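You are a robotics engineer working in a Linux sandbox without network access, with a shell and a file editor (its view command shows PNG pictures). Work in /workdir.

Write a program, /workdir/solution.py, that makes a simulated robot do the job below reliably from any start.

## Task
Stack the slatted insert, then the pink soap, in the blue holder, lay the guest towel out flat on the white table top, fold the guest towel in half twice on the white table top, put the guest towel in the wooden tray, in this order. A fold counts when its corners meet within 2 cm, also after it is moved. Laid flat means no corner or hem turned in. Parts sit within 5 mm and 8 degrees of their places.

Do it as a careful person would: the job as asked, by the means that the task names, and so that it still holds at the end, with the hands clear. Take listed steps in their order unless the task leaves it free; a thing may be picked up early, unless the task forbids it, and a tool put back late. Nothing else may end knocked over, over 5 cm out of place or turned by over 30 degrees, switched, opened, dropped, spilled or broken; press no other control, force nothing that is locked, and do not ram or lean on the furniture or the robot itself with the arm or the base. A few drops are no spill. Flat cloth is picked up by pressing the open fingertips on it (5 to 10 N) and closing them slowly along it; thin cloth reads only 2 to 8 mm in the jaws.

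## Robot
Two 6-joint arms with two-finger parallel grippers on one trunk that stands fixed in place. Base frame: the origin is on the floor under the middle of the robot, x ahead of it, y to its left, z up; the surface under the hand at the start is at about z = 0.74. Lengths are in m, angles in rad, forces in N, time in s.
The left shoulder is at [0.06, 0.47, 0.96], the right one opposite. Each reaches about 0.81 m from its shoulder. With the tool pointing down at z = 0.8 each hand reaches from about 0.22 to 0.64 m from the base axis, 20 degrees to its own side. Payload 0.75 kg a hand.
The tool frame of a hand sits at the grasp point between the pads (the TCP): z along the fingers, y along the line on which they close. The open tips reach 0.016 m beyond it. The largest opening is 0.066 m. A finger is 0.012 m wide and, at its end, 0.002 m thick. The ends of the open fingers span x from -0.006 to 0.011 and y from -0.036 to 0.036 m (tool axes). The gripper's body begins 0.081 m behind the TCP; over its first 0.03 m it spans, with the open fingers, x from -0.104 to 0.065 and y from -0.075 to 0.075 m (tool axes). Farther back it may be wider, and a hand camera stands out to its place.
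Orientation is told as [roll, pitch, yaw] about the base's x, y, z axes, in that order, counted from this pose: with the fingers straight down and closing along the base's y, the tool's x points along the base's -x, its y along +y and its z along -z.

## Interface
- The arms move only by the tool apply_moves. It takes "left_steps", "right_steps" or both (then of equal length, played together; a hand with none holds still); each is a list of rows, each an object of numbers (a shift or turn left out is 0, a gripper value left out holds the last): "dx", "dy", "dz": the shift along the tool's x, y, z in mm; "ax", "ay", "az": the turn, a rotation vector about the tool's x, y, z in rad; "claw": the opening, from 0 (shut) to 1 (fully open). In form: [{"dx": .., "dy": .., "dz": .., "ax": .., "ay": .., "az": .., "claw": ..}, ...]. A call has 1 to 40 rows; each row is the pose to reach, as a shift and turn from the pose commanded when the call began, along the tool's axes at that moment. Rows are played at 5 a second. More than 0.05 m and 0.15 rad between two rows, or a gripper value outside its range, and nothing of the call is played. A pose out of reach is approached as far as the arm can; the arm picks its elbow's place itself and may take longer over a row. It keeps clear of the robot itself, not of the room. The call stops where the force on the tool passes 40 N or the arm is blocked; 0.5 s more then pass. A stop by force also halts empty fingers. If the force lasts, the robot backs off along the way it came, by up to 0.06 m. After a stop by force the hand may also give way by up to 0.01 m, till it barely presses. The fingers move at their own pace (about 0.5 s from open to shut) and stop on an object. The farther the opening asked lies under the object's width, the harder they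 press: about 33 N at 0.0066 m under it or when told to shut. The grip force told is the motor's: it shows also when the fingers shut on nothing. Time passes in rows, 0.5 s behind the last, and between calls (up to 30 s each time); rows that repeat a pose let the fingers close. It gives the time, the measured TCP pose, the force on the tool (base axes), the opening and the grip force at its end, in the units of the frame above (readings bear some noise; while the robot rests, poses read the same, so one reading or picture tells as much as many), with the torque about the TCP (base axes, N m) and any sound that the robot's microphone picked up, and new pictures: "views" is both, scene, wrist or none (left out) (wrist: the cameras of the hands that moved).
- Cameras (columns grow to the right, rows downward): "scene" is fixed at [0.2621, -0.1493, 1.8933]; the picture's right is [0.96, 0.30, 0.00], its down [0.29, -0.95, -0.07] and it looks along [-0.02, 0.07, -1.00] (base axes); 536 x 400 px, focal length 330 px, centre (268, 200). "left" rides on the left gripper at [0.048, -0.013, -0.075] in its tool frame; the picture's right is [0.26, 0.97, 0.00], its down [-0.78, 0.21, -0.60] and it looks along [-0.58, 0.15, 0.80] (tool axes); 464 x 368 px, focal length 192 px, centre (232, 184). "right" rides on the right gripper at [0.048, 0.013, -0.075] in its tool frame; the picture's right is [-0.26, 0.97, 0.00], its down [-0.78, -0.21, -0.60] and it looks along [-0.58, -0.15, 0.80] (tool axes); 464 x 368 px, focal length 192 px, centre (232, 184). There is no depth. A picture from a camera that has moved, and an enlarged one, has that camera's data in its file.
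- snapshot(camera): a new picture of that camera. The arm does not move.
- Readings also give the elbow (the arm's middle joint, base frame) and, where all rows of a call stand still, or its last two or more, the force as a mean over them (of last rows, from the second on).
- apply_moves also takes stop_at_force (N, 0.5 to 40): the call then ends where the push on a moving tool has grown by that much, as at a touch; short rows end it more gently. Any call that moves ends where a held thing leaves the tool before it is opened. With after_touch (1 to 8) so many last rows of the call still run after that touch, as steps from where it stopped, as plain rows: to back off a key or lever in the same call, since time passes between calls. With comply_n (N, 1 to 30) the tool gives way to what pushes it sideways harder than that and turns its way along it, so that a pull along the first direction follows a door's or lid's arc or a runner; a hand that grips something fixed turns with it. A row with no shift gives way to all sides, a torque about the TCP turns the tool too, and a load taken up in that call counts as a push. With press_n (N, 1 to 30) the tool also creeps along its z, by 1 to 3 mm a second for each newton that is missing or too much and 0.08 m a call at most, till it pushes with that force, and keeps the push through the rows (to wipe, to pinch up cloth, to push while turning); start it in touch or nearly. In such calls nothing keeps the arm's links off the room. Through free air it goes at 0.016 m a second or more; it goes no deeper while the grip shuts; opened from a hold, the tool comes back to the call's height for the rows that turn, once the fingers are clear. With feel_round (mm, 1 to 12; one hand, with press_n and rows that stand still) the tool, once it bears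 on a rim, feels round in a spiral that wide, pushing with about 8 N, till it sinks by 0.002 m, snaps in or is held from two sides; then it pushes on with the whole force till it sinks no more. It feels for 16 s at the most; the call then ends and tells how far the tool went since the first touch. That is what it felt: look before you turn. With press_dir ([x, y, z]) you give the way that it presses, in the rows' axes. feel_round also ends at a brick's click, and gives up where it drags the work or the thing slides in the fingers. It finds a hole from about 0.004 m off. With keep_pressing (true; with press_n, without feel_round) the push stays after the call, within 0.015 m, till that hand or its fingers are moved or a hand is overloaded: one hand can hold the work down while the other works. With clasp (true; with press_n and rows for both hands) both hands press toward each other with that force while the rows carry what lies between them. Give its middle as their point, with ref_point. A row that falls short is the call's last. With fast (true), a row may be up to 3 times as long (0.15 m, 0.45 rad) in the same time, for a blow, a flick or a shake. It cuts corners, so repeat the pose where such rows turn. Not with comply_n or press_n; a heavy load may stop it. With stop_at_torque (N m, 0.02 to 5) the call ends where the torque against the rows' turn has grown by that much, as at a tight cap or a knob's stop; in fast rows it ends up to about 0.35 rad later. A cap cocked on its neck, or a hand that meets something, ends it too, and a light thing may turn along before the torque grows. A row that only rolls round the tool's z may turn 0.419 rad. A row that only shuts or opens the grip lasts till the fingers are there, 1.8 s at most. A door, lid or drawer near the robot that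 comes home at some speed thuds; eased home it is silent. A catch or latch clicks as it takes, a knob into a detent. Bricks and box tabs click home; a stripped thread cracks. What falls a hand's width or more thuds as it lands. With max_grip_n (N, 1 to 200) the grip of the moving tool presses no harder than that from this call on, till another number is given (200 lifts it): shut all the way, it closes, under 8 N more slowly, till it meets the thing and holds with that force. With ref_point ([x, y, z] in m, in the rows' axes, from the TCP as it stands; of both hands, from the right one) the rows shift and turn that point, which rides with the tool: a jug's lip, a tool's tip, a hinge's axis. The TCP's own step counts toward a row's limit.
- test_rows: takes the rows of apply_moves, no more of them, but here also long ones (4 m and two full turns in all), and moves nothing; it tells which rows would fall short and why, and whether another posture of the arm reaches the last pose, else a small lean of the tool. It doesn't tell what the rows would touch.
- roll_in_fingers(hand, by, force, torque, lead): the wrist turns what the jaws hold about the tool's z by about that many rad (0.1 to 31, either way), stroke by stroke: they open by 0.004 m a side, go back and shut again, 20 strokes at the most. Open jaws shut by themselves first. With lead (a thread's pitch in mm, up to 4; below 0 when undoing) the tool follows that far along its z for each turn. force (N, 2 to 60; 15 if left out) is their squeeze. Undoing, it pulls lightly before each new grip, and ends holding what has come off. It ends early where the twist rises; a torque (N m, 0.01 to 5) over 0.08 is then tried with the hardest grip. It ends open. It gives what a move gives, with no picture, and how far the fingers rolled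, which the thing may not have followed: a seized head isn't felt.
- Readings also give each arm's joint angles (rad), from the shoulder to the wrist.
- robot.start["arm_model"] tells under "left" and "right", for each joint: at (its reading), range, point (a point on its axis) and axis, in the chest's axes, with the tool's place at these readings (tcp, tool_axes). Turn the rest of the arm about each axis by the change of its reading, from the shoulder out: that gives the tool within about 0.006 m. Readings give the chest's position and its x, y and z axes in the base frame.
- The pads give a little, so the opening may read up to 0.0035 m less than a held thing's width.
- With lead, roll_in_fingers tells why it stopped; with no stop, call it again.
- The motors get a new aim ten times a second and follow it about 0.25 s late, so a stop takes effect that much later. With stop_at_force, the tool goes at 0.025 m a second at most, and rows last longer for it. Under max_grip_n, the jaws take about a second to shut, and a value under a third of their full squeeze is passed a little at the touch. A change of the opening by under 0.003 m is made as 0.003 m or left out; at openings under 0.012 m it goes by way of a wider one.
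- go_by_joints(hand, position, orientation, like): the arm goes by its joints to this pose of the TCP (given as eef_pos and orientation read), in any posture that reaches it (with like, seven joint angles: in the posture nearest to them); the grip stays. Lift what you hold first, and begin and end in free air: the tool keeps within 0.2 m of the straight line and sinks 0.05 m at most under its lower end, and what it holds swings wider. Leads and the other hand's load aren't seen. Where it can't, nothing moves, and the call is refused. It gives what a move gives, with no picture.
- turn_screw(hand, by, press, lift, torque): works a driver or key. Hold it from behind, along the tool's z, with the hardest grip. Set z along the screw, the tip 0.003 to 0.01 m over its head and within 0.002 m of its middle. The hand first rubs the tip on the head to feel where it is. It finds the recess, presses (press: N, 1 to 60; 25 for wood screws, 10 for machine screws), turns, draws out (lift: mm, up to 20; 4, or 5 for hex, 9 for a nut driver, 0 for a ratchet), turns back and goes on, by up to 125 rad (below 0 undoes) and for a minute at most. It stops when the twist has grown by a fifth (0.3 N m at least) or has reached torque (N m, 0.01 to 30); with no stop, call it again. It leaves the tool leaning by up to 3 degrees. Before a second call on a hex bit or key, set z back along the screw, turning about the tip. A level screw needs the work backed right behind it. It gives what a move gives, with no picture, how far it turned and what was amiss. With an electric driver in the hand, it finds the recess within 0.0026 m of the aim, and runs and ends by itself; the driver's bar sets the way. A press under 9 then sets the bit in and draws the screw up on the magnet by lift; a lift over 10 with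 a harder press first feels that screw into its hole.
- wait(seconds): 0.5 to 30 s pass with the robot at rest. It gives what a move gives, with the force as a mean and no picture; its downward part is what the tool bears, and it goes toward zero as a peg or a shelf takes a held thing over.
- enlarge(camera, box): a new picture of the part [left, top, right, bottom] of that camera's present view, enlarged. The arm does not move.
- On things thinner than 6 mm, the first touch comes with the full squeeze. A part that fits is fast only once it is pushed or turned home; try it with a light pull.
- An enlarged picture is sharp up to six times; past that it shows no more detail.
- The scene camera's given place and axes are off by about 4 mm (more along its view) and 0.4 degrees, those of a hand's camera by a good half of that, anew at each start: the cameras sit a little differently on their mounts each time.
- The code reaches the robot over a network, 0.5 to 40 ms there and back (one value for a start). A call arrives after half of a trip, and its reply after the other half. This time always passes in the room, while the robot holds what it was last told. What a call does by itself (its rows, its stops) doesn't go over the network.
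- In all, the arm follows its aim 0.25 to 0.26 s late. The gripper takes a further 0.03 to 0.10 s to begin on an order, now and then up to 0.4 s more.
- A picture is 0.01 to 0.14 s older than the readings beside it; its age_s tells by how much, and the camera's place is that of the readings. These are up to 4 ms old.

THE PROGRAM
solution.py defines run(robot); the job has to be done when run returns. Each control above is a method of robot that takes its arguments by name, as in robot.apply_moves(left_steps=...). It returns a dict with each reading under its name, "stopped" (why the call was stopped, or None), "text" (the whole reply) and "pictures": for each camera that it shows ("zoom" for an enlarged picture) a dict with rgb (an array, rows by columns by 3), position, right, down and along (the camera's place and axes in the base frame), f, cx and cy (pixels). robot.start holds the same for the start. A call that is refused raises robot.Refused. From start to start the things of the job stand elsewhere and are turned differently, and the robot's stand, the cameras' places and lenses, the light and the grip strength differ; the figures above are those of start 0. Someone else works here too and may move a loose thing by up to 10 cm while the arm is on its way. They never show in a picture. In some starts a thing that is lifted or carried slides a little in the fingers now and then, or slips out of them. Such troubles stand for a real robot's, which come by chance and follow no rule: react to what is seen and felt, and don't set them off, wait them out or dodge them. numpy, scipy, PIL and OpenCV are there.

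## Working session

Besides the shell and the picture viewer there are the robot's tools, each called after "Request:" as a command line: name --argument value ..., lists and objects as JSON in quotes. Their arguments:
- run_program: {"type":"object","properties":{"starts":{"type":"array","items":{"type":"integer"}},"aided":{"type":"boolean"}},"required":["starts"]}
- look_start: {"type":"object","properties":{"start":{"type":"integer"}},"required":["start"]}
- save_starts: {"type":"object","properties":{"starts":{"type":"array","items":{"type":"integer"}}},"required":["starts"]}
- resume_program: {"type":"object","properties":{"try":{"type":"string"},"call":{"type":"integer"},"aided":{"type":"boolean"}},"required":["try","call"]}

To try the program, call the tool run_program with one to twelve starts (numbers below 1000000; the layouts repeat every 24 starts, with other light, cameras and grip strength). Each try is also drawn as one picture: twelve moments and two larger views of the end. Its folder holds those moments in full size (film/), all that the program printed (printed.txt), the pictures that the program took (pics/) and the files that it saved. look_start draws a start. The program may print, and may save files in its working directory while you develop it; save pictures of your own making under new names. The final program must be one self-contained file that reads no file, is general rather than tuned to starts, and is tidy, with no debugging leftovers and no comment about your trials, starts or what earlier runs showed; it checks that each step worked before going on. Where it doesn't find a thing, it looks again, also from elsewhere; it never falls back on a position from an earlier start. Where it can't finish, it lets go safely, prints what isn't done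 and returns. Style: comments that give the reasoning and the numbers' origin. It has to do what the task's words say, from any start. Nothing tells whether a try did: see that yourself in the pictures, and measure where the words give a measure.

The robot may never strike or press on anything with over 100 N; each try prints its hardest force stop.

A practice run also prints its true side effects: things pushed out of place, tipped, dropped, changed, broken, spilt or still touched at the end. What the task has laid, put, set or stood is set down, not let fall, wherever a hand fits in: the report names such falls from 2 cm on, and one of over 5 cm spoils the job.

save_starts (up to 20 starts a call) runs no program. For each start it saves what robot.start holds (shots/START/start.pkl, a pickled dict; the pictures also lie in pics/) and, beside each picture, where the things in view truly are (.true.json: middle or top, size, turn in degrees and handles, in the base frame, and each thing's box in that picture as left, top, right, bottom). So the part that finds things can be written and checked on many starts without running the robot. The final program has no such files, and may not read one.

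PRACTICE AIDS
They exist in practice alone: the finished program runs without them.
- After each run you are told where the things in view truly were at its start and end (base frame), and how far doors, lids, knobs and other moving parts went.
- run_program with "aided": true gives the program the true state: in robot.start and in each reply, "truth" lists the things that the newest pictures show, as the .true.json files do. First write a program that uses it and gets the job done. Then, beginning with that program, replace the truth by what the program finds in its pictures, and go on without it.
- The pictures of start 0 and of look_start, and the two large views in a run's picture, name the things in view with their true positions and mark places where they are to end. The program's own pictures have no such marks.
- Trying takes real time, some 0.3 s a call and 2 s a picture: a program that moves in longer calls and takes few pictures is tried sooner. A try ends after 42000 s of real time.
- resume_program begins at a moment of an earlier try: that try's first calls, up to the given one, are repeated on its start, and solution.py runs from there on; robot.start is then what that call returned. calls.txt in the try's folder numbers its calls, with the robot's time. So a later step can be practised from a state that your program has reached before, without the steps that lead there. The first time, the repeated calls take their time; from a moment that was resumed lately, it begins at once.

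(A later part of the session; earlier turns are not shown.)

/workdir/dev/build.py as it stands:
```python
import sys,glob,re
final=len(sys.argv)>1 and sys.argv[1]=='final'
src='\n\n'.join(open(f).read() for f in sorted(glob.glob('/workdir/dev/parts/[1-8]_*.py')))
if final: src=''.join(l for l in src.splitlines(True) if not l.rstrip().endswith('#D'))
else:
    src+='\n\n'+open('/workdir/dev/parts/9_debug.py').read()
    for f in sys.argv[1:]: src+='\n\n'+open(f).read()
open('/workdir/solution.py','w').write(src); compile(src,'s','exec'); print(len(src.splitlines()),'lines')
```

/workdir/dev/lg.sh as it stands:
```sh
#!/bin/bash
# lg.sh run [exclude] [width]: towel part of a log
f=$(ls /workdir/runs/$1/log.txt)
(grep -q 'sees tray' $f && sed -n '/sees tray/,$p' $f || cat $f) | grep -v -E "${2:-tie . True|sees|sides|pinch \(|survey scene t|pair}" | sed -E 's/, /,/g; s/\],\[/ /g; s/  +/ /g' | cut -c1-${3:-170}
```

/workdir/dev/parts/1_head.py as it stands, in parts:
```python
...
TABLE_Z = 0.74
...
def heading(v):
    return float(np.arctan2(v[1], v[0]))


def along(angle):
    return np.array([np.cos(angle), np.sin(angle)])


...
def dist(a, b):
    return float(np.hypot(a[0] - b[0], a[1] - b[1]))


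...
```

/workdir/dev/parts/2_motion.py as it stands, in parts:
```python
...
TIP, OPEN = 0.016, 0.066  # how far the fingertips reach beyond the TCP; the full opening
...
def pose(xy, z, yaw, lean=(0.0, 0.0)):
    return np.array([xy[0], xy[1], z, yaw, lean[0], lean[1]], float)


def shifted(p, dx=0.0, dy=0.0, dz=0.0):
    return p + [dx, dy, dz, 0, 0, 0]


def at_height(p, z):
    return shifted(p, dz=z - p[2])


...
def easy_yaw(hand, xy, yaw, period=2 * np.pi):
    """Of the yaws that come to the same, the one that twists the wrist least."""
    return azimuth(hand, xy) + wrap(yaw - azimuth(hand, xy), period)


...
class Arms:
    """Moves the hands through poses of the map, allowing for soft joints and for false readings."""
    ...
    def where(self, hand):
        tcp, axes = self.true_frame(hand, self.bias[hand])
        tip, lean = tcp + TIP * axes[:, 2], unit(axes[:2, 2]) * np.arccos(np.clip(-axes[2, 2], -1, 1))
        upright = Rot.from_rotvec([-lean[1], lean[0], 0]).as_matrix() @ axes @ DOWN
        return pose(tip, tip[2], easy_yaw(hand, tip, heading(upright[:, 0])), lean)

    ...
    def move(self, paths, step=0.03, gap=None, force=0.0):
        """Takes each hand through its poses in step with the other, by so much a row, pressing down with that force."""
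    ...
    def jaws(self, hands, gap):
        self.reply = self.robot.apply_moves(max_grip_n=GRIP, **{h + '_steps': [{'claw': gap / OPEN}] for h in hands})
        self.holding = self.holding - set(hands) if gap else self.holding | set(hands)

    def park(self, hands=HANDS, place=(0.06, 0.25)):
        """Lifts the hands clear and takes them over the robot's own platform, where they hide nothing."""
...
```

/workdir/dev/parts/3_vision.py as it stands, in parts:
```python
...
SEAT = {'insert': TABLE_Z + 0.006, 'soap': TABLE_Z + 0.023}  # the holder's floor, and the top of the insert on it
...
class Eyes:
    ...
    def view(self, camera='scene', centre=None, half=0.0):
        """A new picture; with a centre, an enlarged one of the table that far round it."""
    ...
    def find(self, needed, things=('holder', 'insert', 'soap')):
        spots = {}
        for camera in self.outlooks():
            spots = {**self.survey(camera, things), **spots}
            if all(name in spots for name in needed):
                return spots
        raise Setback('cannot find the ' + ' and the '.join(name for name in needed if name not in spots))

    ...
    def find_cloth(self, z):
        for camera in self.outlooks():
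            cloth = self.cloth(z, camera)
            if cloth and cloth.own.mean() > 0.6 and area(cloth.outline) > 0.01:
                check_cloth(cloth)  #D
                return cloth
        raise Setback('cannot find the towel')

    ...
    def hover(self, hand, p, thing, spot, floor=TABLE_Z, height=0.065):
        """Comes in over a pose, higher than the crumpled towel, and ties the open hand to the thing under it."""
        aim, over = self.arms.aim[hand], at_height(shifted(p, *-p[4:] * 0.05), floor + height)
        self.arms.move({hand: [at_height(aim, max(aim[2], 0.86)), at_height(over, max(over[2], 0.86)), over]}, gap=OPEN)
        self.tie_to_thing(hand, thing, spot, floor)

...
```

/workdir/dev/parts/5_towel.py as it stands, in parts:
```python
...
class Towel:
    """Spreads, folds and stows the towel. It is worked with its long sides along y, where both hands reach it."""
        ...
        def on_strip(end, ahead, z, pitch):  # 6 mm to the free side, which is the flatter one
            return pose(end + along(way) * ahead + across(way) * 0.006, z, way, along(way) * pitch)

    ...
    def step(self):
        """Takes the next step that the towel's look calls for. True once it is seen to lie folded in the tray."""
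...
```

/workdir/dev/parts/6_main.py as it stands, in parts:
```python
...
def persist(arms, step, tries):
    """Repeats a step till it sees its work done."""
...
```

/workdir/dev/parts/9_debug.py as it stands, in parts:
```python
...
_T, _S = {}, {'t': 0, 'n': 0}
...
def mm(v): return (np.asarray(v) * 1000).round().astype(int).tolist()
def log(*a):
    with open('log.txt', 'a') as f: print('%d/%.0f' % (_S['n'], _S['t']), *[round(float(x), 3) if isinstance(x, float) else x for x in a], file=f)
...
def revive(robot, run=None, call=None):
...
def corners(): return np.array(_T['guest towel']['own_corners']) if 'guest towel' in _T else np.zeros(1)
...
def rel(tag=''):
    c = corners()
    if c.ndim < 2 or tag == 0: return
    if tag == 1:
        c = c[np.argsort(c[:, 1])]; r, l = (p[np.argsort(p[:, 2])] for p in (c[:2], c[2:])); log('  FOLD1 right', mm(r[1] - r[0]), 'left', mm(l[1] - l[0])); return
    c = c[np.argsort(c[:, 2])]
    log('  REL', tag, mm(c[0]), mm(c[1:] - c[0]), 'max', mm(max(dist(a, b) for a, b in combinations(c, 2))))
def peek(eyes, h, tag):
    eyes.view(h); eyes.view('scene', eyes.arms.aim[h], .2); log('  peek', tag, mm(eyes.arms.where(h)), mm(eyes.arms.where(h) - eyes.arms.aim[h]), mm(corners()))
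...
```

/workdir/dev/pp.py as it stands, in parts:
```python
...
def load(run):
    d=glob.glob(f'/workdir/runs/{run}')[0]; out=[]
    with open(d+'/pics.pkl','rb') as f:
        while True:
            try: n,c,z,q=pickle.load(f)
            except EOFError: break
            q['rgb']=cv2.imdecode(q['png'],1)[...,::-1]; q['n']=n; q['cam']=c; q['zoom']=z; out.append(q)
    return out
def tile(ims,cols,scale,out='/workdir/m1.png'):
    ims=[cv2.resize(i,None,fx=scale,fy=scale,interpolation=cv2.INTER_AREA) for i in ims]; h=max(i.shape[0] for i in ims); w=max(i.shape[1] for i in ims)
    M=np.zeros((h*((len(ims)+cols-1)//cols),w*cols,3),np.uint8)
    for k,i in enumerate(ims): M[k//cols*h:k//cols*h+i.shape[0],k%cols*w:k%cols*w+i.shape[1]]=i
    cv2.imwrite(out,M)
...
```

```bash
cd /workdir; for d in 119* 136* 137*; do :; done; for f in runs/13[67]_*/log.txt; do echo $f; sed -n '1,/sees tray/p' $f | grep -E 'held|down|survey scene h|gap ' | sed -E 's/, /,/g; s/  +/ /g' | cut -c1-170; done; grep -h ' pinch ' runs/13[67]*/log.txt | grep -oE '[0-9.-]+\)' | tr -d ')' | sort -n | tr '\n' ' '
```

```text
runs/136_start0/log.txt
9/5 survey scene h [478,135,491] 0.91 e[0,5,2] i [543,300,1280] 1.00 e[0,5,6] s [578,23,568] 0.96 e[1,5,9]
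18/19 gap 0.005 z 6 [1.2,-0.8,-0.1]
25/30 down [0,1,6,6,8,0] 0.005 [-6.6,1.1,14.8]
32/39 survey scene h [581,399,-1443] 0.91 e[1,6,6] i [543,301,1280] 1.00 e[0,6,6] s [578,23,568] 0.96 e[1,5,9]
43/53 gap 0.049 z 7 [2.1,-0.9,0.4]
51/61 held [1,0,3] 0.44
56/65 down [-1,2,5,1,0,4] 0.049 [-1.3,0.1,3.2]
62/73 survey scene h [581,399,-1424] 0.86 e[0,6,7] i [582,399,-1441] 1.01 e[0,5,7] s [578,23,568] 0.96 e[1,5,9]
65/73 survey scene h [581,399,-1426] 0.86 e[0,6,6] i [582,399,-1442] 1.01 e[0,5,7] s [578,23,569] 0.96 e[1,5,10]
79/96 survey scene h [581,399,-1426] 0.87 e[0,6,5] i [582,399,-1442] 1.01 e[0,5,7] s [473,122,573] 0.96 e[0,4,-3]
90/110 gap 0.045 z 7 [0.0,0.0,-0.8]
99/120 held [-1,-1,1] 0.7
102/122 down [2,0,3,-1,11,-1] 0.045 [-2.4,0.7,8.2]
108/132 survey scene h [581,399,-1426] 0.57 e[0,6,5] i [582,399,-1443] 0.56 e[0,5,5] s [585,399,-1427] 1.00 e[0,6,4]
116/145 gap 0.045 z 8 [4.3,-0.2,-1.7]
132/159 survey scene h [582,399,-1425] 0.85 e[1,6,7] i [582,399,-1439] 1.01 e[0,5,9] s [493,395,-1420] 0.97 e[0,5,-6]
143/173 gap 0.045 z 4 [1.2,-0.9,0.5]
167/193 survey scene h [582,399,-1425] 0.84 e[1,6,6] i [582,399,-1442] 1.01 e[0,5,7] s [497,395,-1430] 0.97 e[0,5,1]
176/205 gap 0.045 z 7 [0.3,-1.0,-0.6]
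193/220 survey scene h [582,399,-1424] 0.85 e[1,6,8] i [582,399,-1440] 1.01 e[0,5,9] s [494,398,-1422] 0.97 e[0,5,9]
203/234 gap 0.045 z 6 [0.6,-0.3,-0.1]
221/249 survey scene h [581,399,-1425] 0.86 e[0,6,6] i [582,399,-1443] 1.01 e[0,5,5] s [497,398,-1425] 0.97 e[0,5,7]
231/262 gap 0.045 z 3 [2.5,-0.8,-0.4]
249/278 survey scene h [582,399,-1425] 0.84 e[1,6,6] i [582,399,-1441] 1.01 e[0,5,8] s [497,395,-1407] 0.97 e[0,6,6]
260/292 gap 0.045 z 3 [2.9,-0.7,-0.4]
278/307 survey scene h [582,399,-1424] 0.84 e[1,6,7] i [582,399,-1441] 1.01 e[0,5,8] s [493,398,-1425] 0.97 e[0,5,6]
288/321 gap 0.045 z 6 [-0.8,0.6,-1.2]
307/337 survey scene h [582,399,-1424] 0.85 e[1,6,7] i [582,399,-1439] 1.01 e[0,5,9] s [495,397,-1424] 0.97 e[0,5,7]
316/349 gap 0.045 z 6 [0.5,-0.2,-0.1]
335/366 survey scene h [582,399,-1424] 0.85 e[1,6,7] i [582,399,-1440] 1.01 e[0,5,8] s [495,397,-1422] 0.97 e[0,5,9]
342/377 gap 0.045 z 7 [1.5,0.3,0.3]
362/394 survey scene h [582,399,-1425] 0.84 e[1,6,7] i [582,399,-1442] 1.01 e[0,5,7] s [497,399,-1432] 0.97 e[0,5,-1]
371/407 gap 0.045 z 5 [1.1,-0.2,-0.2]
388/421 survey scene h [582,399,-1425] 0.84 e[1,6,6] i [582,399,-1441] 1.01 e[0,5,8] s [494,398,-1412] 0.97 e[1,5,2]
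400/452 survey scene h [469,130,626] 0.89 e[0,5,-3] i [471,131,615] 1.01 e[0,5,5] s [493,398,-1413] 0.97 e[0,5,1]
runs/136_start17/log.txt
9/5 survey scene h [496,110,-645] 0.90 e[-9,-3,19] i [542,286,424] 0.97 e[-11,-4,5] s [664,139,-1534] 0.95 e[-11,-2,19]
18/20 gap 0.005 z 8 [-3.9,2.7,0.9]
25/31 down [-3,0,-1,2,-1,3] 0.005 [-3.9,-0.4,5.9]
32/40 survey scene h [589,396,-49] 0.89 e[-13,-5,3] i [541,286,424] 0.97 e[-12,-4,5] s [664,139,-1533] 0.95 e[-11,-2,20]
42/53 gap 0.049 z 8 [-0.2,0.6,2.7]
50/61 held [-1,-2,2] 0.74
54/65 down [3,0,5,1,14,2] 0.049 [1.3,-1.1,0.7]
61/72 survey scene h [589,396,-50] 0.72 e[-13,-5,3] i [594,396,-57] 0.98 e[-12,-3,13] s [664,139,-1533] 0.95 e[-11,-2,20]
71/86 gap 0.049 z 8 [6.7,-0.8,-0.5]
80/94 held [2,-2,0] 0.84
84/97 down [-2,0,1,1,-2,2] 0.049 [0.0,0.3,1.1]
90/105 survey scene h [589,393,-55] 0.89 e[-13,-5,15] i [587,392,-46] 0.98 e[-13,-5,6] s [664,139,-1534] 0.95 e[-11,-2,20]
93/105 survey scene h [589,393,-56] 0.89 e[-13,-5,14] i [587,392,-50] 0.98 e[-13,-5,3] s [664,139,1609] 0.95 e[-11,-2,20]
107/128 survey scene h [589,393,-56] 0.89 e[-13,-5,14] i [587,392,-50] 0.98 e[-13,-5,2] s [539,205,-1544] 0.94 e[-10,-3,10]
117/141 gap 0.044 z 6 [2.0,-1.4,-0.6]
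126/151 held [-2,-1,1] 1.14
129/154 down [0,-1,-1,0,6,-7] 0.044 [0.1,-1.4,6.9]
134/162 survey scene h [589,393,-55] 0.57 e[-13,-5,15] i [587,392,-53] 0.54 e[-13,-5,-1] s [588,390,-40] 0.96 e[-13,-6,12]
runs/136_start3/log.txt
9/4 survey scene h [627,223,-491] 0.89 e[-2,2,-2] i [510,504,-241] 0.98 e[-3,-2,4] s [661,379,-1062] 0.94 e[-3,0,2]
19/20 gap 0.049 z 6 [2.4,1.9,0.2]
24/25 down [-3,0,0,4,-3,0] 0.049 [-1.5,-0.5,5.0]
31/34 survey scene h [627,223,-491] 0.89 e[-2,2,-2] i [519,496,-238] 0.98 e[-3,-2,6] s [661,379,-1065] 0.94 e[-3,0,0]
39/47 gap 0.049 z 7 [1.1,0.6,0.8]
44/53 down [-3,1,0,-4,-5,-1] 0.049 [-0.3,-0.1,7.8]
51/61 survey scene h [627,223,-490] 0.89 e[-2,2,-2] i [516,498,-246] 0.98 e[-2,-2,-2] s [661,379,-1063] 0.94 e[-3,0,1]
61/76 gap 0.049 z 5 [3.4,0.5,-0.5]
68/83 down [-2,1,0,-4,-5,1] 0.049 [-1.8,-0.9,6.2]
75/91 survey scene h [627,223,-491] 0.89 e[-2,2,-3] i [519,498,-253] 0.98 e[-2,-1,9] s [661,379,-1063] 0.94 e[-3,0,2]
86/106 gap 0.049 z 7 [3.2,-0.2,-0.5]
91/112 down [-1,1,0,-3,-3,-1] 0.049 [-1.0,-0.5,4.9]
98/120 survey scene h [627,223,-490] 0.89 e[-2,2,-1] i [519,499,-261] 0.98 e[-2,-1,1] s [661,379,-1061] 0.94 e[-3,0,3]
106/133 gap 0.049 z 7 [1.6,0.0,0.4]
112/140 down [-2,0,0,-2,-4,-2] 0.049 [-2.2,0.2,7.0]
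119/148 survey scene h [627,223,-490] 0.89 e[-2,2,-1] i [517,498,-266] 0.98 e[-2,-2,13] s [661,379,-1062] 0.94 e[-3,0,3]
130/163 gap 0.049 z 11 [2.2,0.0,0.3]
137/170 down [-2,0,0,-1,-2,1] 0.049 [-2.5,-0.7,5.0]
144/179 survey scene h [627,223,-490] 0.89 e[-2,2,-1] i [513,499,-269] 0.98 e[-2,-2,11] s [661,380,-1063] 0.94 e[-3,1,2]
155/194 gap 0.049 z 5 [5.2,0.0,0.2]
162/201 down [-2,0,0,0,0,-2] 0.049 [-2.8,-0.8,7.9]
169/209 survey scene h [627,223,-490] 0.89 e[-2,2,-1] i [519,497,-273] 0.98 e[-3,-2,6] s [661,379,-1064] 0.94 e[-3,0,1]
180/224 gap 0.049 z 9 [1.9,0.2,-0.3]
187/232 down [-2,0,0,-7,0,-3] 0.049 [-2.1,0.0,5.8]
194/240 survey scene h [627,223,-492] 0.89 e[-2,2,-4] i [516,498,-278] 0.98 e[-2,-2,1] s [661,379,-1063] 0.94 e[-3,0,2]
204/255 gap 0.049 z 8 [-0.9,-0.5,0.2]
211/262 down [-1,1,-1,-3,-2,0] 0.049 [0.2,-0.6,5.4]
218/270 survey scene h [627,223,-491] 0.89 e[-2,2,-2] i [517,499,-284] 0.98 e[-3,-1,13] s [661,380,-1063] 0.94 e[-3,1,1]
227/284 gap 0.049 z 8 [-1.7,0.2,0.0]
233/291 down [-3,0,0,-6,-3,0] 0.049 [-1.1,-1.1,7.1]
240/298 survey scene h [627,223,-490] 0.89 e[-2,2,-1] i [516,498,-293] 0.98 e[-2,-2,4] s [661,380,-1064] 0.94 e[-3,1,1]
250/313 gap 0.049 z 7 [1.1,0.4,-1.1]
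255/318 down [-2,0,2,-7,-1,1] 0.049 [-2.7,0.0,7.9]
262/326 survey scene h [627,223,-491] 0.89 e[-2,2,-2] i [516,499,-301] 0.98 e[-2,-1,13] s [661,379,-1062] 0.94 e[-3,0,2]
273/341 gap 0.049 z 9 [0.0,-0.8,0.3]
280/349 down [-2,1,0,-1,-1,3] 0.049 [-2.2,-0.8,5.3]
runs/136_start8/log.txt
9/5 survey scene h [543,166,1240] 0.90 e[-2,5,1] i [560,312,-629] 1.00 e[-2,4,-1] s [652,-123,-572] 0.94 e[-4,6,4]
20/20 gap 0.049 z 6 [5.2,-0.9,0.1]
26/26 down [-1,1,0,-3,-2,2] 0.049 [-0.6,-0.4,5.3]
33/35 survey scene h [543,166,1239] 0.90 e[-2,5,0] i [559,321,-632] 1.00 e[-2,5,-4] s [652,-123,-570] 0.94 e[-4,6,6]
42/48 gap 0.049 z 9 [0.6,-0.6,-0.5]
49/56 down [-1,0,0,4,-1,1] 0.049 [0.0,0.2,4.6]
56/64 survey scene h [543,166,1240] 0.89 e[-2,5,1] i [558,320,-625] 1.00 e[-2,4,3] s [652,-123,-572] 0.94 e[-4,6,4]
67/81 gap 0.0 z 3 [2.4,-0.7,-2.4]
73/87 survey scene h [543,166,1239] 0.90 e[-2,5,0] i [654,302,-625] 1.00 e[-3,4,3] s [652,-123,-572] 0.94 e[-4,6,4]
82/102 gap 0.005 z 7 [-1.8,1.7,0.1]
89/111 down [-1,1,-1,-9,2,3] 0.005 [-1.5,0.6,4.1]
96/120 survey scene h [560,356,1534] 0.90 e[-2,4,-1] i [654,302,-623] 1.00 e[-3,4,5] s [652,-123,-571] 0.94 e[-4,6,5]
109/140 survey scene h [560,357,1533] 0.89 e[-2,5,-3] i [570,246,-666] 0.99 e[-2,5,-3] s [652,-123,-572] 0.94 e[-4,6,4]
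117/152 gap 0.049 z 7 [-1.4,-0.6,1.7]
125/160 held [0,3,7] 0.74
128/163 down [1,1,6,10,9,-1] 0.049 [0.9,0.2,4.3]
134/171 survey scene h [561,355,1525] 0.71 e[-2,5,7] i [563,353,1596] 1.00 e[-1,6,8] s [652,-123,-571] 0.94 e[-4,6,5]
137/171 survey scene h [561,355,1526] 0.71 e[-2,5,8] i [563,353,1596] 1.00 e[-1,6,8] s [652,-123,-572] 0.94 e[-4,6,4]
149/196 survey scene h [561,355,1525] 0.71 e[-2,5,7] i [563,353,1596] 1.00 e[-1,6,8] s [459,61,-579] 0.94 e[-2,6,-3]
159/209 gap 0.045 z 8 [5.9,-6.2,0.2]
176/227 survey scene h [561,355,1527] 0.70 e[-2,5,8] i [563,353,1596] 1.00 e[-1,6,8] s [477,365,1528] 0.95 e[-1,4,-8]
186/240 gap 0.045 z 6 [3.0,-0.8,0.3]
203/255 survey scene h [561,355,1525] 0.70 e[-2,5,7] i [563,353,1597] 1.00 e[-1,6,8] s [475,370,1527] 0.95 e[-1,4,-9]
212/267 gap 0.045 z 6 [0.2,0.2,0.1]
231/283 survey scene h [561,355,1527] 0.71 e[-2,5,8] i [563,353,1596] 1.00 e[-1,6,8] s [478,369,1519] 0.95 e[-1,4,1]
241/296 gap 0.045 z 5 [3.6,-1.8,0.2]
257/310 survey scene h [561,355,1526] 0.71 e[-2,5,7] i [563,353,1596] 1.00 e[-1,6,8] s [475,370,1533] 0.95 e[-2,5,-3]
268/324 gap 0.045 z 8 [-0.9,-0.1,0.0]
286/339 survey scene h [561,355,1526] 0.71 e[-2,5,8] i [563,353,1596] 1.00 e[-1,6,8] s [479,368,1517] 0.95 e[-1,4,-2]
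297/353 gap 0.045 z 5 [4.5,-0.9,-0.6]
315/368 survey scene h [561,355,1526] 0.71 e[-2,5,7] i [563,353,1596] 1.00 e[-1,6,7] s [474,371,1540] 0.96 e[-1,5,5]
325/381 gap 0.045 z 5 [2.0,-0.2,-0.1]
344/397 survey scene h [561,355,1526] 0.71 e[-2,5,8] i [563,353,1597] 1.00 e[-1,6,9] s [478,370,1520] 0.95 e[-1,5,2]
353/410 gap 0.045 z 6 [1.5,-0.2,1.0]
370/424 survey scene h [561,355,1527] 0.71 e[-2,5,8] i [563,353,1597] 1.00 e[-1,6,8] s [476,369,1528] 0.95 e[-1,5,-8]
379/436 gap 0.045 z 7 [0.7,-0.1,0.5]
397/452 survey scene h [561,355,1527] 0.71 e[-2,5,8] i [563,353,1596] 1.00 e[-1,6,8] s [478,369,1524] 0.95 e[-2,4,5]
406/464 gap 0.045 z 4 [2.3,0.7,0.0]
423/478 survey scene h [561,355,1526] 0.72 e[-2,5,8] i [563,353,1596] 1.00 e[-1,6,8] s [474,370,1522] 0.95 e[-1,4,4]
433/491 gap 0.045 z 5 [0.1,0.4,-0.5]
452/507 survey scene h [561,355,1526] 0.71 e[-2,5,8] i [563,353,1596] 1.00 e[-1,6,8] s [479,370,1539] 0.96 e[-1,5,3]
463/534 survey scene h [533,178,1358] 0.81 e[-3,5,-4] i [534,181,1417] 0.99 e[-2,5,4] s [479,370,1539] 0.96 e[-1,5,4]
runs/137_start0/log.txt
9/5 survey scene h [478,135,491] 0.91 e[0,5,2] i [543,300,1280] 1.00 e[0,5,6] s [578,23,568] 0.96 e[1,5,9]
20/21 gap 0.005 z 8 [-1.1,0.0,-0.3]
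26/30 down [0,1,6,7,7,1] 0.005 [-3.5,0.4,12.8]
33/40 survey scene h [580,401,-1439] 0.91 e[0,6,10] i [543,301,1281] 1.00 e[0,6,7] s [578,23,568] 0.96 e[1,5,10]
43/55 gap 0.049 z 8 [-0.5,0.9,-0.6]
53/64 held [1,1,7] 0.71
56/66 down [-1,0,2,1,-1,0] 0.049 [1.0,-0.2,0.6]
62/74 survey scene h [585,402,-1430] 0.90 e[0,6,1] i [583,401,-1431] 1.00 e[1,6,0] s [577,23,567] 0.96 e[0,5,8]
65/74 survey scene h [585,402,-1431] 0.91 e[0,6,0] i [583,401,-1431] 1.00 e[1,6,0] s [578,23,569] 0.96 e[1,5,10]
80/96 survey scene h [585,402,-1432] 0.90 e[0,6,0] i [583,401,-1431] 1.00 e[1,6,0] s [475,121,563] 0.96 e[0,5,4]
90/115 gap 0.045 z 6 [2.5,-1.4,-0.9]
92/118 !! left stopped in row 1 (left hand): the held thing left the tool; the commanded pose is now the measured one [] [0.498 0.404 0.786 1.71 0. 0. ] [ 0.471 0.119 0.7
92/118 SETBACK the move stopped: stopped in row 1 (left hand): the held thing left the tool; the commanded pose is now the measured one
99/125 survey scene h [585,402,-1431] 0.90 e[0,6,0] i [583,401,-1431] 1.00 e[1,6,0] s [472,123,622] 0.96 e[0,4,-7]
109/142 gap 0.045 z 3 [3.2,-2.4,0.7]
117/149 held [2,0,12] 0.52
122/154 down [0,1,4,-3,5,-1] 0.045 [-3.7,-0.5,7.6]
128/162 survey scene h [585,402,-1429] 0.57 e[0,6,2] i [583,400,-1432] 0.56 e[1,5,-1] s [586,402,-1432] 1.00 e[0,5,-1]
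runs/137_start22/log.txt
10/5 survey scene h [527,-7,1019] 0.90 e[2,11,7] i [635,124,-1068] 1.00 e[1,13,14] s [457,256,236] 0.95 e[0,11,9]
25/28 survey scene h [439,80,1078] 0.90 e[1,10,13] i [635,124,-1068] 1.00 e[1,13,14] s [457,256,233] 0.95 e[0,11,7]
36/46 gap 0.005 z 7 [-0.8,0.6,-0.5]
43/57 down [-2,1,0,-1,-6,1] 0.005 [-3.5,1.2,4.8]
50/66 survey scene h [583,359,-186] 0.89 e[-1,13,6] i [635,124,-1068] 1.00 e[1,13,14] s [457,256,236] 0.95 e[0,11,9]
66/88 survey scene h [583,359,-185] 0.89 e[-1,13,7] i [521,155,-1105] 1.00 e[0,11,12] s [457,256,237] 0.95 e[0,11,10]
78/105 gap 0.049 z 9 [3.5,-1.6,0.4]
87/114 held [-3,-2,-1] 0.83
92/118 down [2,1,3,-1,12,-4] 0.049 [0.6,-1.5,2.5]
98/126 survey scene h [583,359,-189] 0.63 e[-1,13,3] i [586,360,-186] 0.99 e[-1,12,6] s [457,256,236] 0.95 e[0,11,9]
101/126 survey scene h [583,359,-189] 0.63 e[-1,13,3] i [586,360,-186] 0.99 e[-1,12,6] s [457,256,233] 0.95 e[0,11,6]
113/142 gap 0.044 z 7 [-0.4,-0.2,0.3]
123/151 held [-2,-2,6] 1.03
128/156 down [-1,0,-1,-1,0,-2] 0.044 [-4.5,0.2,5.9]
133/164 survey scene h [583,359,-189] 0.57 e[-1,13,3] i [586,360,-184] 0.42 e[-1,12,8] s [582,360,-187] 0.98 e[-1,13,22]
runs/137_start3/log.txt
9/4 survey scene h [627,223,-491] 0.89 e[-2,2,-2] i [510,504,-241] 0.98 e[-3,-2,4] s [661,379,-1062] 0.94 e[-3,0,2]
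19/20 gap 0.049 z 6 [4.4,0.2,0.0]
26/27 down [-1,1,-1,-3,2,1] 0.049 [-0.3,-0.2,7.4]
33/36 survey scene h [627,223,-490] 0.89 e[-2,2,-1] i [480,536,-246] 0.97 e[-2,-3,-2] s [661,380,-1065] 0.94 e[-3,1,0]
46/56 survey scene h [563,241,-512] 0.89 e[-2,2,12] i [480,536,-246] 0.98 e[-2,-3,-1] s [661,380,-1063] 0.94 e[-3,1,2]
54/69 gap 0.004 z 8 [-1.5,2.1,4.9]
61/80 down [-2,0,-1,-5,-4,-2] 0.004 [-1.3,-0.5,2.7]
68/87 survey scene h [564,437,1441] 0.88 e[-2,0,10] i [480,536,-248] 0.98 e[-2,-3,-3] s [661,380,-1064] 0.94 e[-3,1,0]
80/105 gap 0.049 z 7 [2.8,0.3,0.6]
90/115 held [1,7,-21] 0.41
95/119 down [1,0,6,0,4,-1] 0.049 [-1.5,1.0,11.1]
101/127 survey scene h [562,437,1437] 0.83 e[-2,0,6] i [562,429,1436] 0.97 e[-2,0,5] s [661,380,-1064] 0.94 e[-3,1,1]
112/142 gap 0.049 z 10 [2.1,0.0,-1.4]
117/147 held [1,0,0] 0.8
122/151 down [-3,-1,0,-7,-2,-2] 0.049 [-2.3,0.2,2.5]
128/160 survey scene h [562,437,1442] 0.86 e[-3,0,11] i [560,435,1431] 0.97 e[-2,-1,0] s [661,379,-1064] 0.94 e[-3,0,1]
131/160 survey scene h [562,437,1441] 0.86 e[-3,0,10] i [560,435,1431] 0.96 e[-2,-1,-1] s [661,379,-1063] 0.94 e[-3,0,1]
143/180 survey scene h [562,437,1442] 0.87 e[-3,0,11] i [560,435,1432] 0.97 e[-2,-1,0] s [581,300,-1072] 0.94 e[-1,1,10]
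156/197 gap 0.044 z 2 [-1.3,1.2,0.2]
166/206 held [0,-3,-4] 0.38
171/210 down [0,0,3,-4,3,-2] 0.044 [-4.0,-0.7,9.6]
176/217 survey scene h [562,437,1438] 0.60 e[-3,0,6] i [559,435,1434] 0.51 e[-3,-1,3] s [563,436,1437] 0.95 e[-2,0,6]
runs/137_start8/log.txt
9/5 survey scene h [543,166,1240] 0.90 e[-2,5,1] i [560,312,-629] 1.00 e[-2,4,-1] s [652,-123,-572] 0.94 e[-4,6,4]
17/18 gap 0.049 z 9 [2.8,-1.7,-0.3]
24/26 down [-3,2,0,1,-6,4] 0.049 [-3.6,0.4,6.1]
31/33 survey scene h [543,166,1240] 0.89 e[-2,5,0] i [517,283,-627] 1.00 e[-2,4,2] s [652,-123,-571] 0.94 e[-4,6,5]
41/47 gap 0.005 z 9 [2.2,-0.8,-0.4]
47/56 down [-2,1,-1,0,2,1] 0.005 [-0.4,-0.3,4.9]
54/65 survey scene h [580,359,1542] 0.89 e[-2,4,-11] i [517,283,-627] 1.00 e[-2,4,2] s [652,-123,-571] 0.94 e[-4,6,5]
65/81 gap 0.049 z 9 [-0.3,-0.6,-0.4]
75/91 held [1,3,6] 0.65
80/95 down [-2,0,2,-3,-1,0] 0.049 [-1.1,1.1,3.8]
86/102 survey scene h [579,359,1544] 0.90 e[-2,4,-9] i [579,357,1553] 0.99 e[-2,4,0] s [652,-123,-573] 0.94 e[-4,6,3]
89/102 survey scene h [579,359,1544] 0.90 e[-2,4,-9] i [579,357,1552] 0.99 e[-2,4,-1] s [652,-123,-572] 0.94 e[-4,6,4]
103/129 survey scene h [579,359,1545] 0.90 e[-2,4,-8] i [579,357,1553] 0.99 e[-2,4,0] s [462,60,-612] 0.94 e[-3,6,-1]
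114/146 gap 0.045 z 7 [1.0,-2.6,-0.3]
124/155 held [0,1,-6] 0.8
128/159 down [0,1,0,5,4,2] 0.045 [-1.7,0.8,4.1]
133/167 survey scene h [579,359,-1600] 0.56 e[-2,4,-12] i [579,357,-1584] 0.56 e[-2,4,4] s [580,359,-1592] 0.97 e[-2,4,-4]
3.1 4.4 4.6 4.7 4.9 5.1 5.3 5.5 5.6 5.8 5.9 6.0 6.2 6.5 6.6 6.6 6.7 6.8 7.3 7.3 7.4 7.7 7.7 7.8 7.8 7.9 7.9 8.0 8.2 8.8 9.1 9.1 9.3 9.5 10.2 10.5 11.2 11.2 13.4 13.4 14.1 14.6 14.8 15.2 15.5 17.3 17.7 19.5 
```

```bash
cd /workdir; python3 - <<'F'
import sys; sys.path.insert(0,'dev'); from ed import sub
sub(2,'''        """Sinks with a push of 2 N…        for _ in range(1 + int''','''        """Sinks till the hands rest on something, then presses with that force. Friction alone can halt
        a hand in mid-air, so the push grows from 2 N till a halt comes with a force to show for it."""
        push = 2.0
        for _ in range(25):
            before = {h: self.where(h)[2] for h in hands}
            self.aim.update({h: at_height(self.aim[h], before[h]) for h in hands})
            self.move({h: shifted(self.aim[h], dz=-0.001) for h in hands}, force=push)
            if all(before[h] - self.where(h)[2] < 0.0005 for h in hands):
                if push > 4 or all(self.reply[h + '_contact_force'][2] > 2.2 for h in hands):
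                    break
                push += 1.5
        log('  bear', push, mm([self.where(h)[2] for h in hands]), [self.reply[h + '_contact_force'][2] for h in hands])  #D
''')
sub(4,'score > 0.3 and dist(held','score > 0.55 and dist(held',
"""        arms, holder = self.arms, self.eyes.find(['holder'])['holder']
""","""        arms, spots = self.arms, self.eyes.find(['holder'])
        holder = spots['holder']
""",
"""        self.eyes.hover(LEFT, pose(holder, 0, start[3]), 'holder', holder, height=0.11)
""","""        top = next(thing for thing in ('soap', 'insert', 'holder') if thing in spots and dist(spots[thing], holder) < 0.04)
        self.eyes.hover(LEFT, pose(holder, 0, start[3]), top, spots[top], SEAT.get(top, TABLE_Z), height=0.085)
""")
sub(5,"""/ 2 - 0.007
""","""/ 2 - 0.010
""","- 0.008 + 0.005}","- 0.008 + 0.009}",
"""        if layers == 2: peek(self.eyes, LEFT, 'shut')  #D
""","",
"""        peek(self.eyes, LEFT, 'drawn')  #D…        arms.jaws([LEFT], OPEN)""","""        arms.move({LEFT: [on_strip(right, *stage) for stage in
                          ((-0.30, 0.88, 0.3), (-0.20, 0.89, -0.2), (-0.12, 0.86, -0.5), (-0.035, 0.79, -0.65))]})
        log('  low', mm(arms.where(LEFT) - arms.aim[LEFT]))  #D
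""","""        peek(self.eyes, LEFT, 'open')  #D
""","")
F
cat > dev/x10.py <<'F'
def run(robot):
    arms, eyes, towel, stack = revive(robot, '137_start3', 303)
    def inspect(hand):
        c = corners().mean(0); eyes.view(); eyes.view('scene', c, .06)
        out = heading(c[:2] - _T['guest towel']['centre'][:2])
        for back, z in ((.03, .80), (.10, .79)):
            p = pose(c[:2] + along(out) * back, z, easy_yaw(hand, c, out + np.pi))
            arms.move({hand: [at_height(p, .86), p]}); eyes.view(hand); eyes.view(hand, c, .04)
        arms.park()
    eyes.view(); inspect(LEFT)
    for _ in range(3):
        if towel.step(): break
    eyes.find_cloth(.755); rel(2); inspect(RIGHT)
    print(persist(arms, stack.bring_home, 3))
F
python3 dev/build.py dev/x10.py
```

```text
1381 lines
```

Request:
resume_program --try "137_start3" --call 303 --aided true

```text
start 3: the program crashed; ended at 559 s after 109 calls; force stops 0; side effects: none; picture: runs/150_start3/film.png
truly, at the start (base frame, m): soap holder middle [0.629, 0.221, 0.748], turned -28.0 degrees; slatted insert middle [0.513, 0.506, 0.748], turned 166.0 degrees; guest soap middle [0.664, 0.379, 0.753], turned 119.0 degrees; guest towel middle [0.306, 0.349, 0.761], its own corners [[0.305, 0.44, 0.743], [0.262, 0.318, 0.743], [0.317, 0.212, 0.743], [0.381, 0.451, 0.743]], 28% lying open; white table top top [0.57, 0.03, 0.74], turned -90.0 degrees; towel tray top [0.564, -0.248, 0.746], turned -107.0 degrees; wooden tray middle [0.564, -0.248, 0.751], turned -107.0 degrees
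truly, at the end (base frame, m): soap holder middle [0.565, 0.437, 0.748], turned -98.0 degrees; slatted insert middle [0.562, 0.436, 0.754], turned 82.0 degrees; guest soap middle [0.565, 0.436, 0.776], turned 82.0 degrees; guest towel middle [0.391, 0.258, 0.754], its own corners [[0.466, 0.435, 0.751], [0.444, 0.148, 0.743], [0.431, 0.181, 0.743], [0.485, 0.428, 0.743]], 33% lying open; white table top top [0.57, 0.03, 0.74], turned -90.0 degrees; towel tray top [0.564, -0.248, 0.746], turned -107.0 degrees
Traceback (most recent call last):
  File "solution.py", line 1380, in run
    eyes.find_cloth(.755); rel(2); inspect(RIGHT)
                                   ~~~~~~~^^^^^^^
  File "solution.py", line 1376, in inspect
    arms.park()
    ~~~~~~~~~^^
  File "solution.py", line 337, in park
    self.move(paths)
    ~~~~~~~~~^^^^^^^
  File "solution.py", line 296, in move
    self.play(frames, gap)
    ~~~~~~~~~^^^^^^^^^^^^^
  File "solution.py", line 270, in play
    self.reply = self.robot.apply_moves(max_grip_n=GRIP, **rows)
                 ~~~~~~~~~~~~~~~~~~~~~~^^^^^^^^^^^^^^^^^^^^^^^^^
  File "solution.py", line 1316, in f
    z = getattr(s.r, k)(**a); _S['n'] += 1; _S['t'] = z.get('time_s', _S['t']); _T.update({t['name']: t for t in z.get('truth') or []})
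Refused: row 1 steps farther than a row can; nothing moved
```

```bash
cd /workdir; dev/lg.sh $(ls runs | tail -1) 'cloth|sides|survey scene t|tie . True'; python3 - <<'F'
import sys,os; sys.path.insert(0,'/workdir/dev'); from pp import *
r=sorted(os.listdir('runs'))[-1]
tile([cv2.resize(bgr(q),(400,400)) for q in load(r) if q['zoom'] and (q['cam']!='scene' or q['f']>1900)][:6],3,1)
F
```

```text
317/433 REL 2 [456,105,743] [[9,0,4 11,-5,11 13,10,18]] max 16
319/433 extent [376,491] -1263
338/450 bear 5.0 [753] [3.3]
344/460 REL 2 [516,179,743] [[3,10,4 8,10,11 -6,17,18]] max 18
346/460 extent [366,420] -71
356/473 bear 5.0 [765] [0.3]
362/481 nip 0.0
367/486 nip 12.2
371/492 nip 12.2
377/505 REL 2 [463,11,748] [[236,-278,1 224,-289,7 1,3,12]] max 367
389/518 bear 3.5 [741] [7.3]
390/518 pinch ('l',[471,3,740,-1079,94,-176 1,2,2],0.9)
392/524 gaps [48]
396/536 span (370,[346,72],1781)
402/544 REL 2 [444,148,743] [[-13,33,0 41,280,0 22,287,8]] max 288
405/551 !! right None ['row 32 (row 32: joint 2 at its end (1 is at the shoulder); short by 0.01 m and 0.105 rad)'] [0.482 0.314 0.8 3.69 0. 0. ] [0.431 0.246 0.89 3.396 
408/553 !! right None ['row 10 (row 10: joint 2 at its end (1 is at the shoulder); short by 0.007 m and 0.105 rad)'] [0.542 0.35 0.79 3.69 0. 0. ] [0.411 0.19 0.928 3.403
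411/559 !! right None ['row 26 (row 26: joint 6 at its end (1 is at the shoulder); short by 0.006 m and 0.035 rad)'] [ 0.06 -0.25 0.97 1.2 0. 0. ] [ 0.22 -0.058 0.963 2.1
```

View /workdir/m1.png

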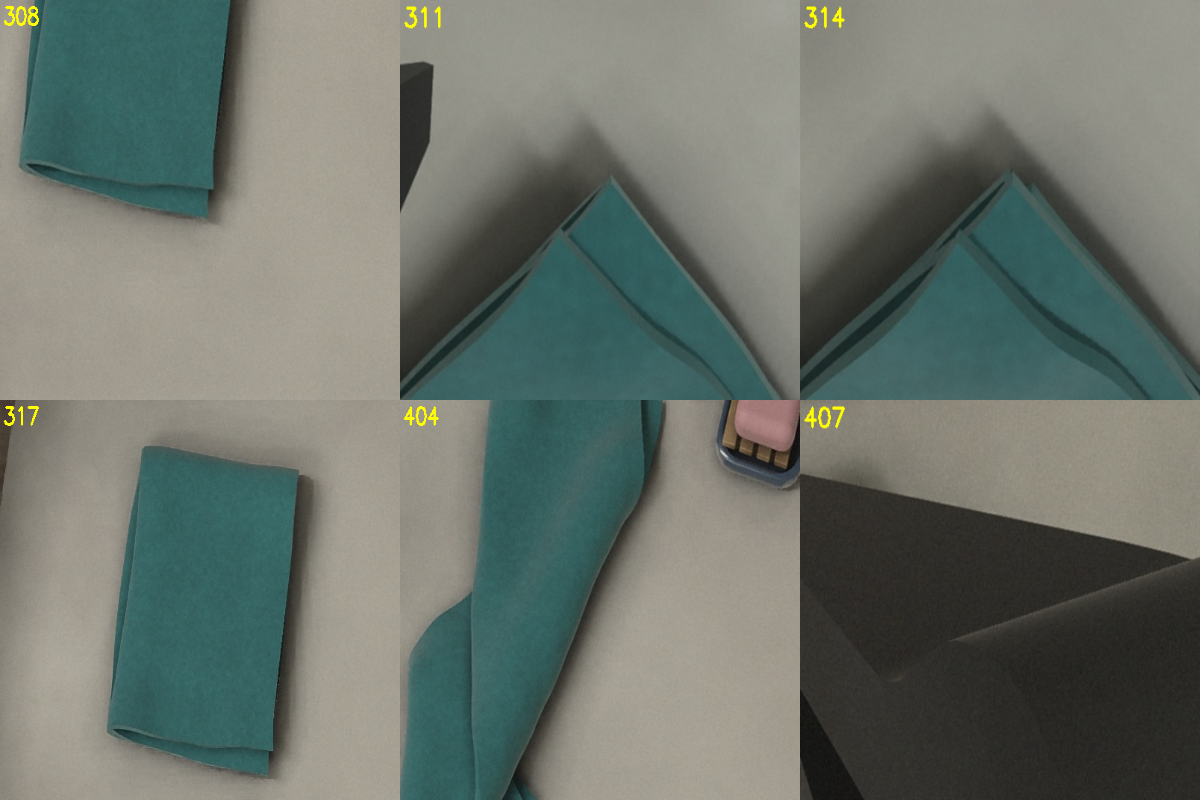

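```bash
cd /workdir; grep -E '^(3[3-7][0-9])/' runs/150_start3/log.txt | grep -E 'tie|cloth' | cut -c1-150; python3 - <<'F'
import sys,os; sys.path.insert(0,'/workdir/dev'); from pp import *
r=sorted(os.listdir('runs'))[-1]
P=[q for q in load(r) if 343<=q['n']<=376 and not (q['zoom'] and q['n']!=344) and q['n'] not in (345,)]
tile([cv2.resize(bgr(q),(480,380)) for q in P],3,1)
F
```

```text
344/460 cloth 0.252 [406, 160, -355] [200, 145] TRUE 0.27 [[516, 179, 743], [510, 196, 761], [524, 189, 754], [519, 189, 747]]
349/466   tie r True [-3, -2, -4, -15, -15, -3] rest [0, 1] 62
377/505 cloth 0.363 [553, -159, -1099] [392, 166] TRUE 0.4 [[463, 11, 748], [687, -278, 755], [699, -267, 749], [464, 14, 760]]
379/509   tie l True [4, 4, 0, -15, -4, 6] rest [0, 1] 62
```

View /workdir/m1.png

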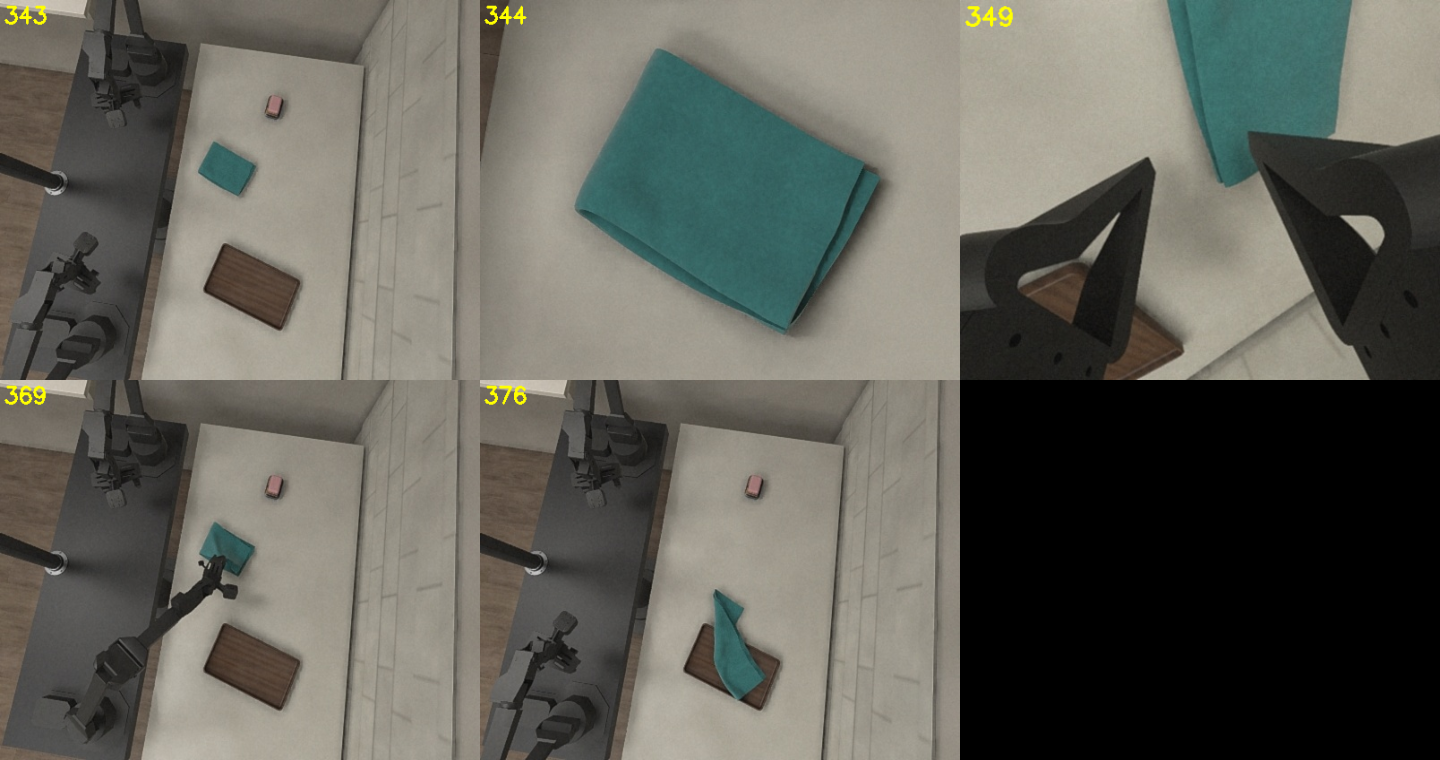

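```bash
cd /workdir; cat > dev/x10.py <<'F'
def run(robot):
    arms, eyes, towel, stack = revive(robot, '150_start3', 343)
    p = Arms.play
    def play(self, frames, gap=None):
        p(self, frames, gap)
        if RIGHT in frames and self.aim[RIGHT][2] < .78:
            w = self.where(RIGHT); eyes.view(RIGHT); log('    at', mm(w[:3]), mm(w - self.aim[RIGHT]), self.reply['right_contact_force'], np.round(self.reply['right_joint angles'], 2)[4:])
    Arms.play = play
    nip = Towel.nip
    def n(*a): nip(*a); raise KeyError
    Towel.nip = n
    try: towel.step()
    except (KeyError, Setback): pass
F
python3 dev/build.py dev/x10.py
```

```text
1380 lines
```

Request:
resume_program --try "150_start3" --call 343 --aided true

```text
start 3: the program ran to its end; ended at 489 s after 42 calls; force stops 0; side effects: guest towel is still touched; picture: runs/151_start3/film.png
truly, at the start (base frame, m): soap holder middle [0.629, 0.221, 0.748], turned -28.0 degrees; slatted insert middle [0.513, 0.506, 0.748], turned 166.0 degrees; guest soap middle [0.664, 0.379, 0.753], turned 119.0 degrees; guest towel middle [0.306, 0.349, 0.761], its own corners [[0.305, 0.44, 0.743], [0.262, 0.318, 0.743], [0.317, 0.212, 0.743], [0.381, 0.451, 0.743]], 28% lying open; white table top top [0.57, 0.03, 0.74], turned -90.0 degrees; towel tray top [0.564, -0.248, 0.746], turned -107.0 degrees; wooden tray middle [0.564, -0.248, 0.751], turned -107.0 degrees
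truly, at the end (base frame, m): soap holder middle [0.565, 0.437, 0.748], turned -98.0 degrees; slatted insert middle [0.562, 0.436, 0.754], turned 82.0 degrees; guest soap middle [0.565, 0.436, 0.776], turned 82.0 degrees; guest towel middle [0.407, 0.162, 0.752], its own corners [[0.515, 0.178, 0.743], [0.51, 0.195, 0.76], [0.524, 0.187, 0.754], [0.518, 0.188, 0.748]], 27% lying open; white table top top [0.57, 0.03, 0.74], turned -90.0 degrees; towel tray top [0.564, -0.248, 0.746], turned -107.0 degrees; wooden tray middle [0.564, -0.248, 0.751], turned -107.0 degrees
```

```bash
cd /workdir; dev/lg.sh $(ls runs | tail -1) 'cloth|sides|survey scene t'; python3 - <<'F'
import sys,os; sys.path.insert(0,'/workdir/dev'); from pp import *
r=sorted(os.listdir('runs'))[-1]
def c(q):
    im=np.ascontiguousarray(q['rgb'][60:230,130:360,::-1]); cv2.putText(im,str(q['n']),(4,16),0,.5,(0,255,255),1); return im
tile([c(q) for q in load(r) if q['cam']!='scene'][1:],5,1.2)
F
```

```text
347/461 REL 2 [516,179,743] [[3,10,4 8,10,11 -6,17,18]] max 18
349/461 extent [366,420] -72
352/467 tie r True [-4,-2,-4,-15,-15,-2] rest [0,1] 62
355/471 at [398,94,780] [1,3,13,7,3,16] [-2.1,-2.3,2.9] [ 1.86 0.19 -0.49]
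357/472 at [397,91,766] [0,0,-1,-1,1,-1] [-2.1,-2.1,3.0] [ 1.89 0.18 -0.52]
359/472 at [398,91,765] [1,-1,1,0,-1,-1] [-0.3,-0.3,-0.3] [ 1.89 0.18 -0.52]
361/473 at [397,90,764] [0,-1,0,15,-6,-5] [-0.2,-0.6,1.3] [ 1.85 0.18 -0.5 ]
363/474 at [397,91,765] [0,-1,1,11,-3,-2] [0.3,0.1,1.6] [ 1.87 0.18 -0.51]
365/475 at [398,91,765] [1,-1,1,12,-3,-4] [0.3,1.6,-0.3] [ 1.87 0.18 -0.51]
365/475 bear 5.0 [765] [-0.3]
367/476 at [397,91,766] [1,-1,1,1,-2,-3] [1.2,2.8,-3.2] [ 1.87 0.18 -0.5 ]
369/477 at [408,118,779] [1,1,14,-4,10,8] [-2.2,-2.2,2.2] [ 1.43 0.16 -0.04]
371/479 at [404,114,772] [-1,0,9,9,2,4] [0.6,1.6,-2.7] [ 1.51 0.16 -0.14]
373/480 at [403,112,769] [-1,2,11,8,1,11] [1.8,1.9,-3.0] [ 1.64 0.17 -0.26]
375/481 at [401,109,765] [-2,1,11,3,-2,9] [1.4,1.7,-0.4] [ 1.71 0.17 -0.33]
376/482 nip 0.0
378/484 at [413,132,780] [2,3,15,-4,6,16] [-3.3,-2.6,3.5] [1.19 0.17 0.21]
380/485 at [409,127,772] [0,2,10,6,1,6] [2.3,3.4,-4.2] [1.26 0.16 0.13]
382/486 at [408,123,766] [0,1,9,2,3,-1] [2.0,3.4,-3.7] [1.35 0.16 0.04]
384/487 at [409,119,762] [2,0,9,-1,9,0] [0.8,3.0,-4.5] [ 1.46 0.15 -0.08]
385/489 nip 5.2
```

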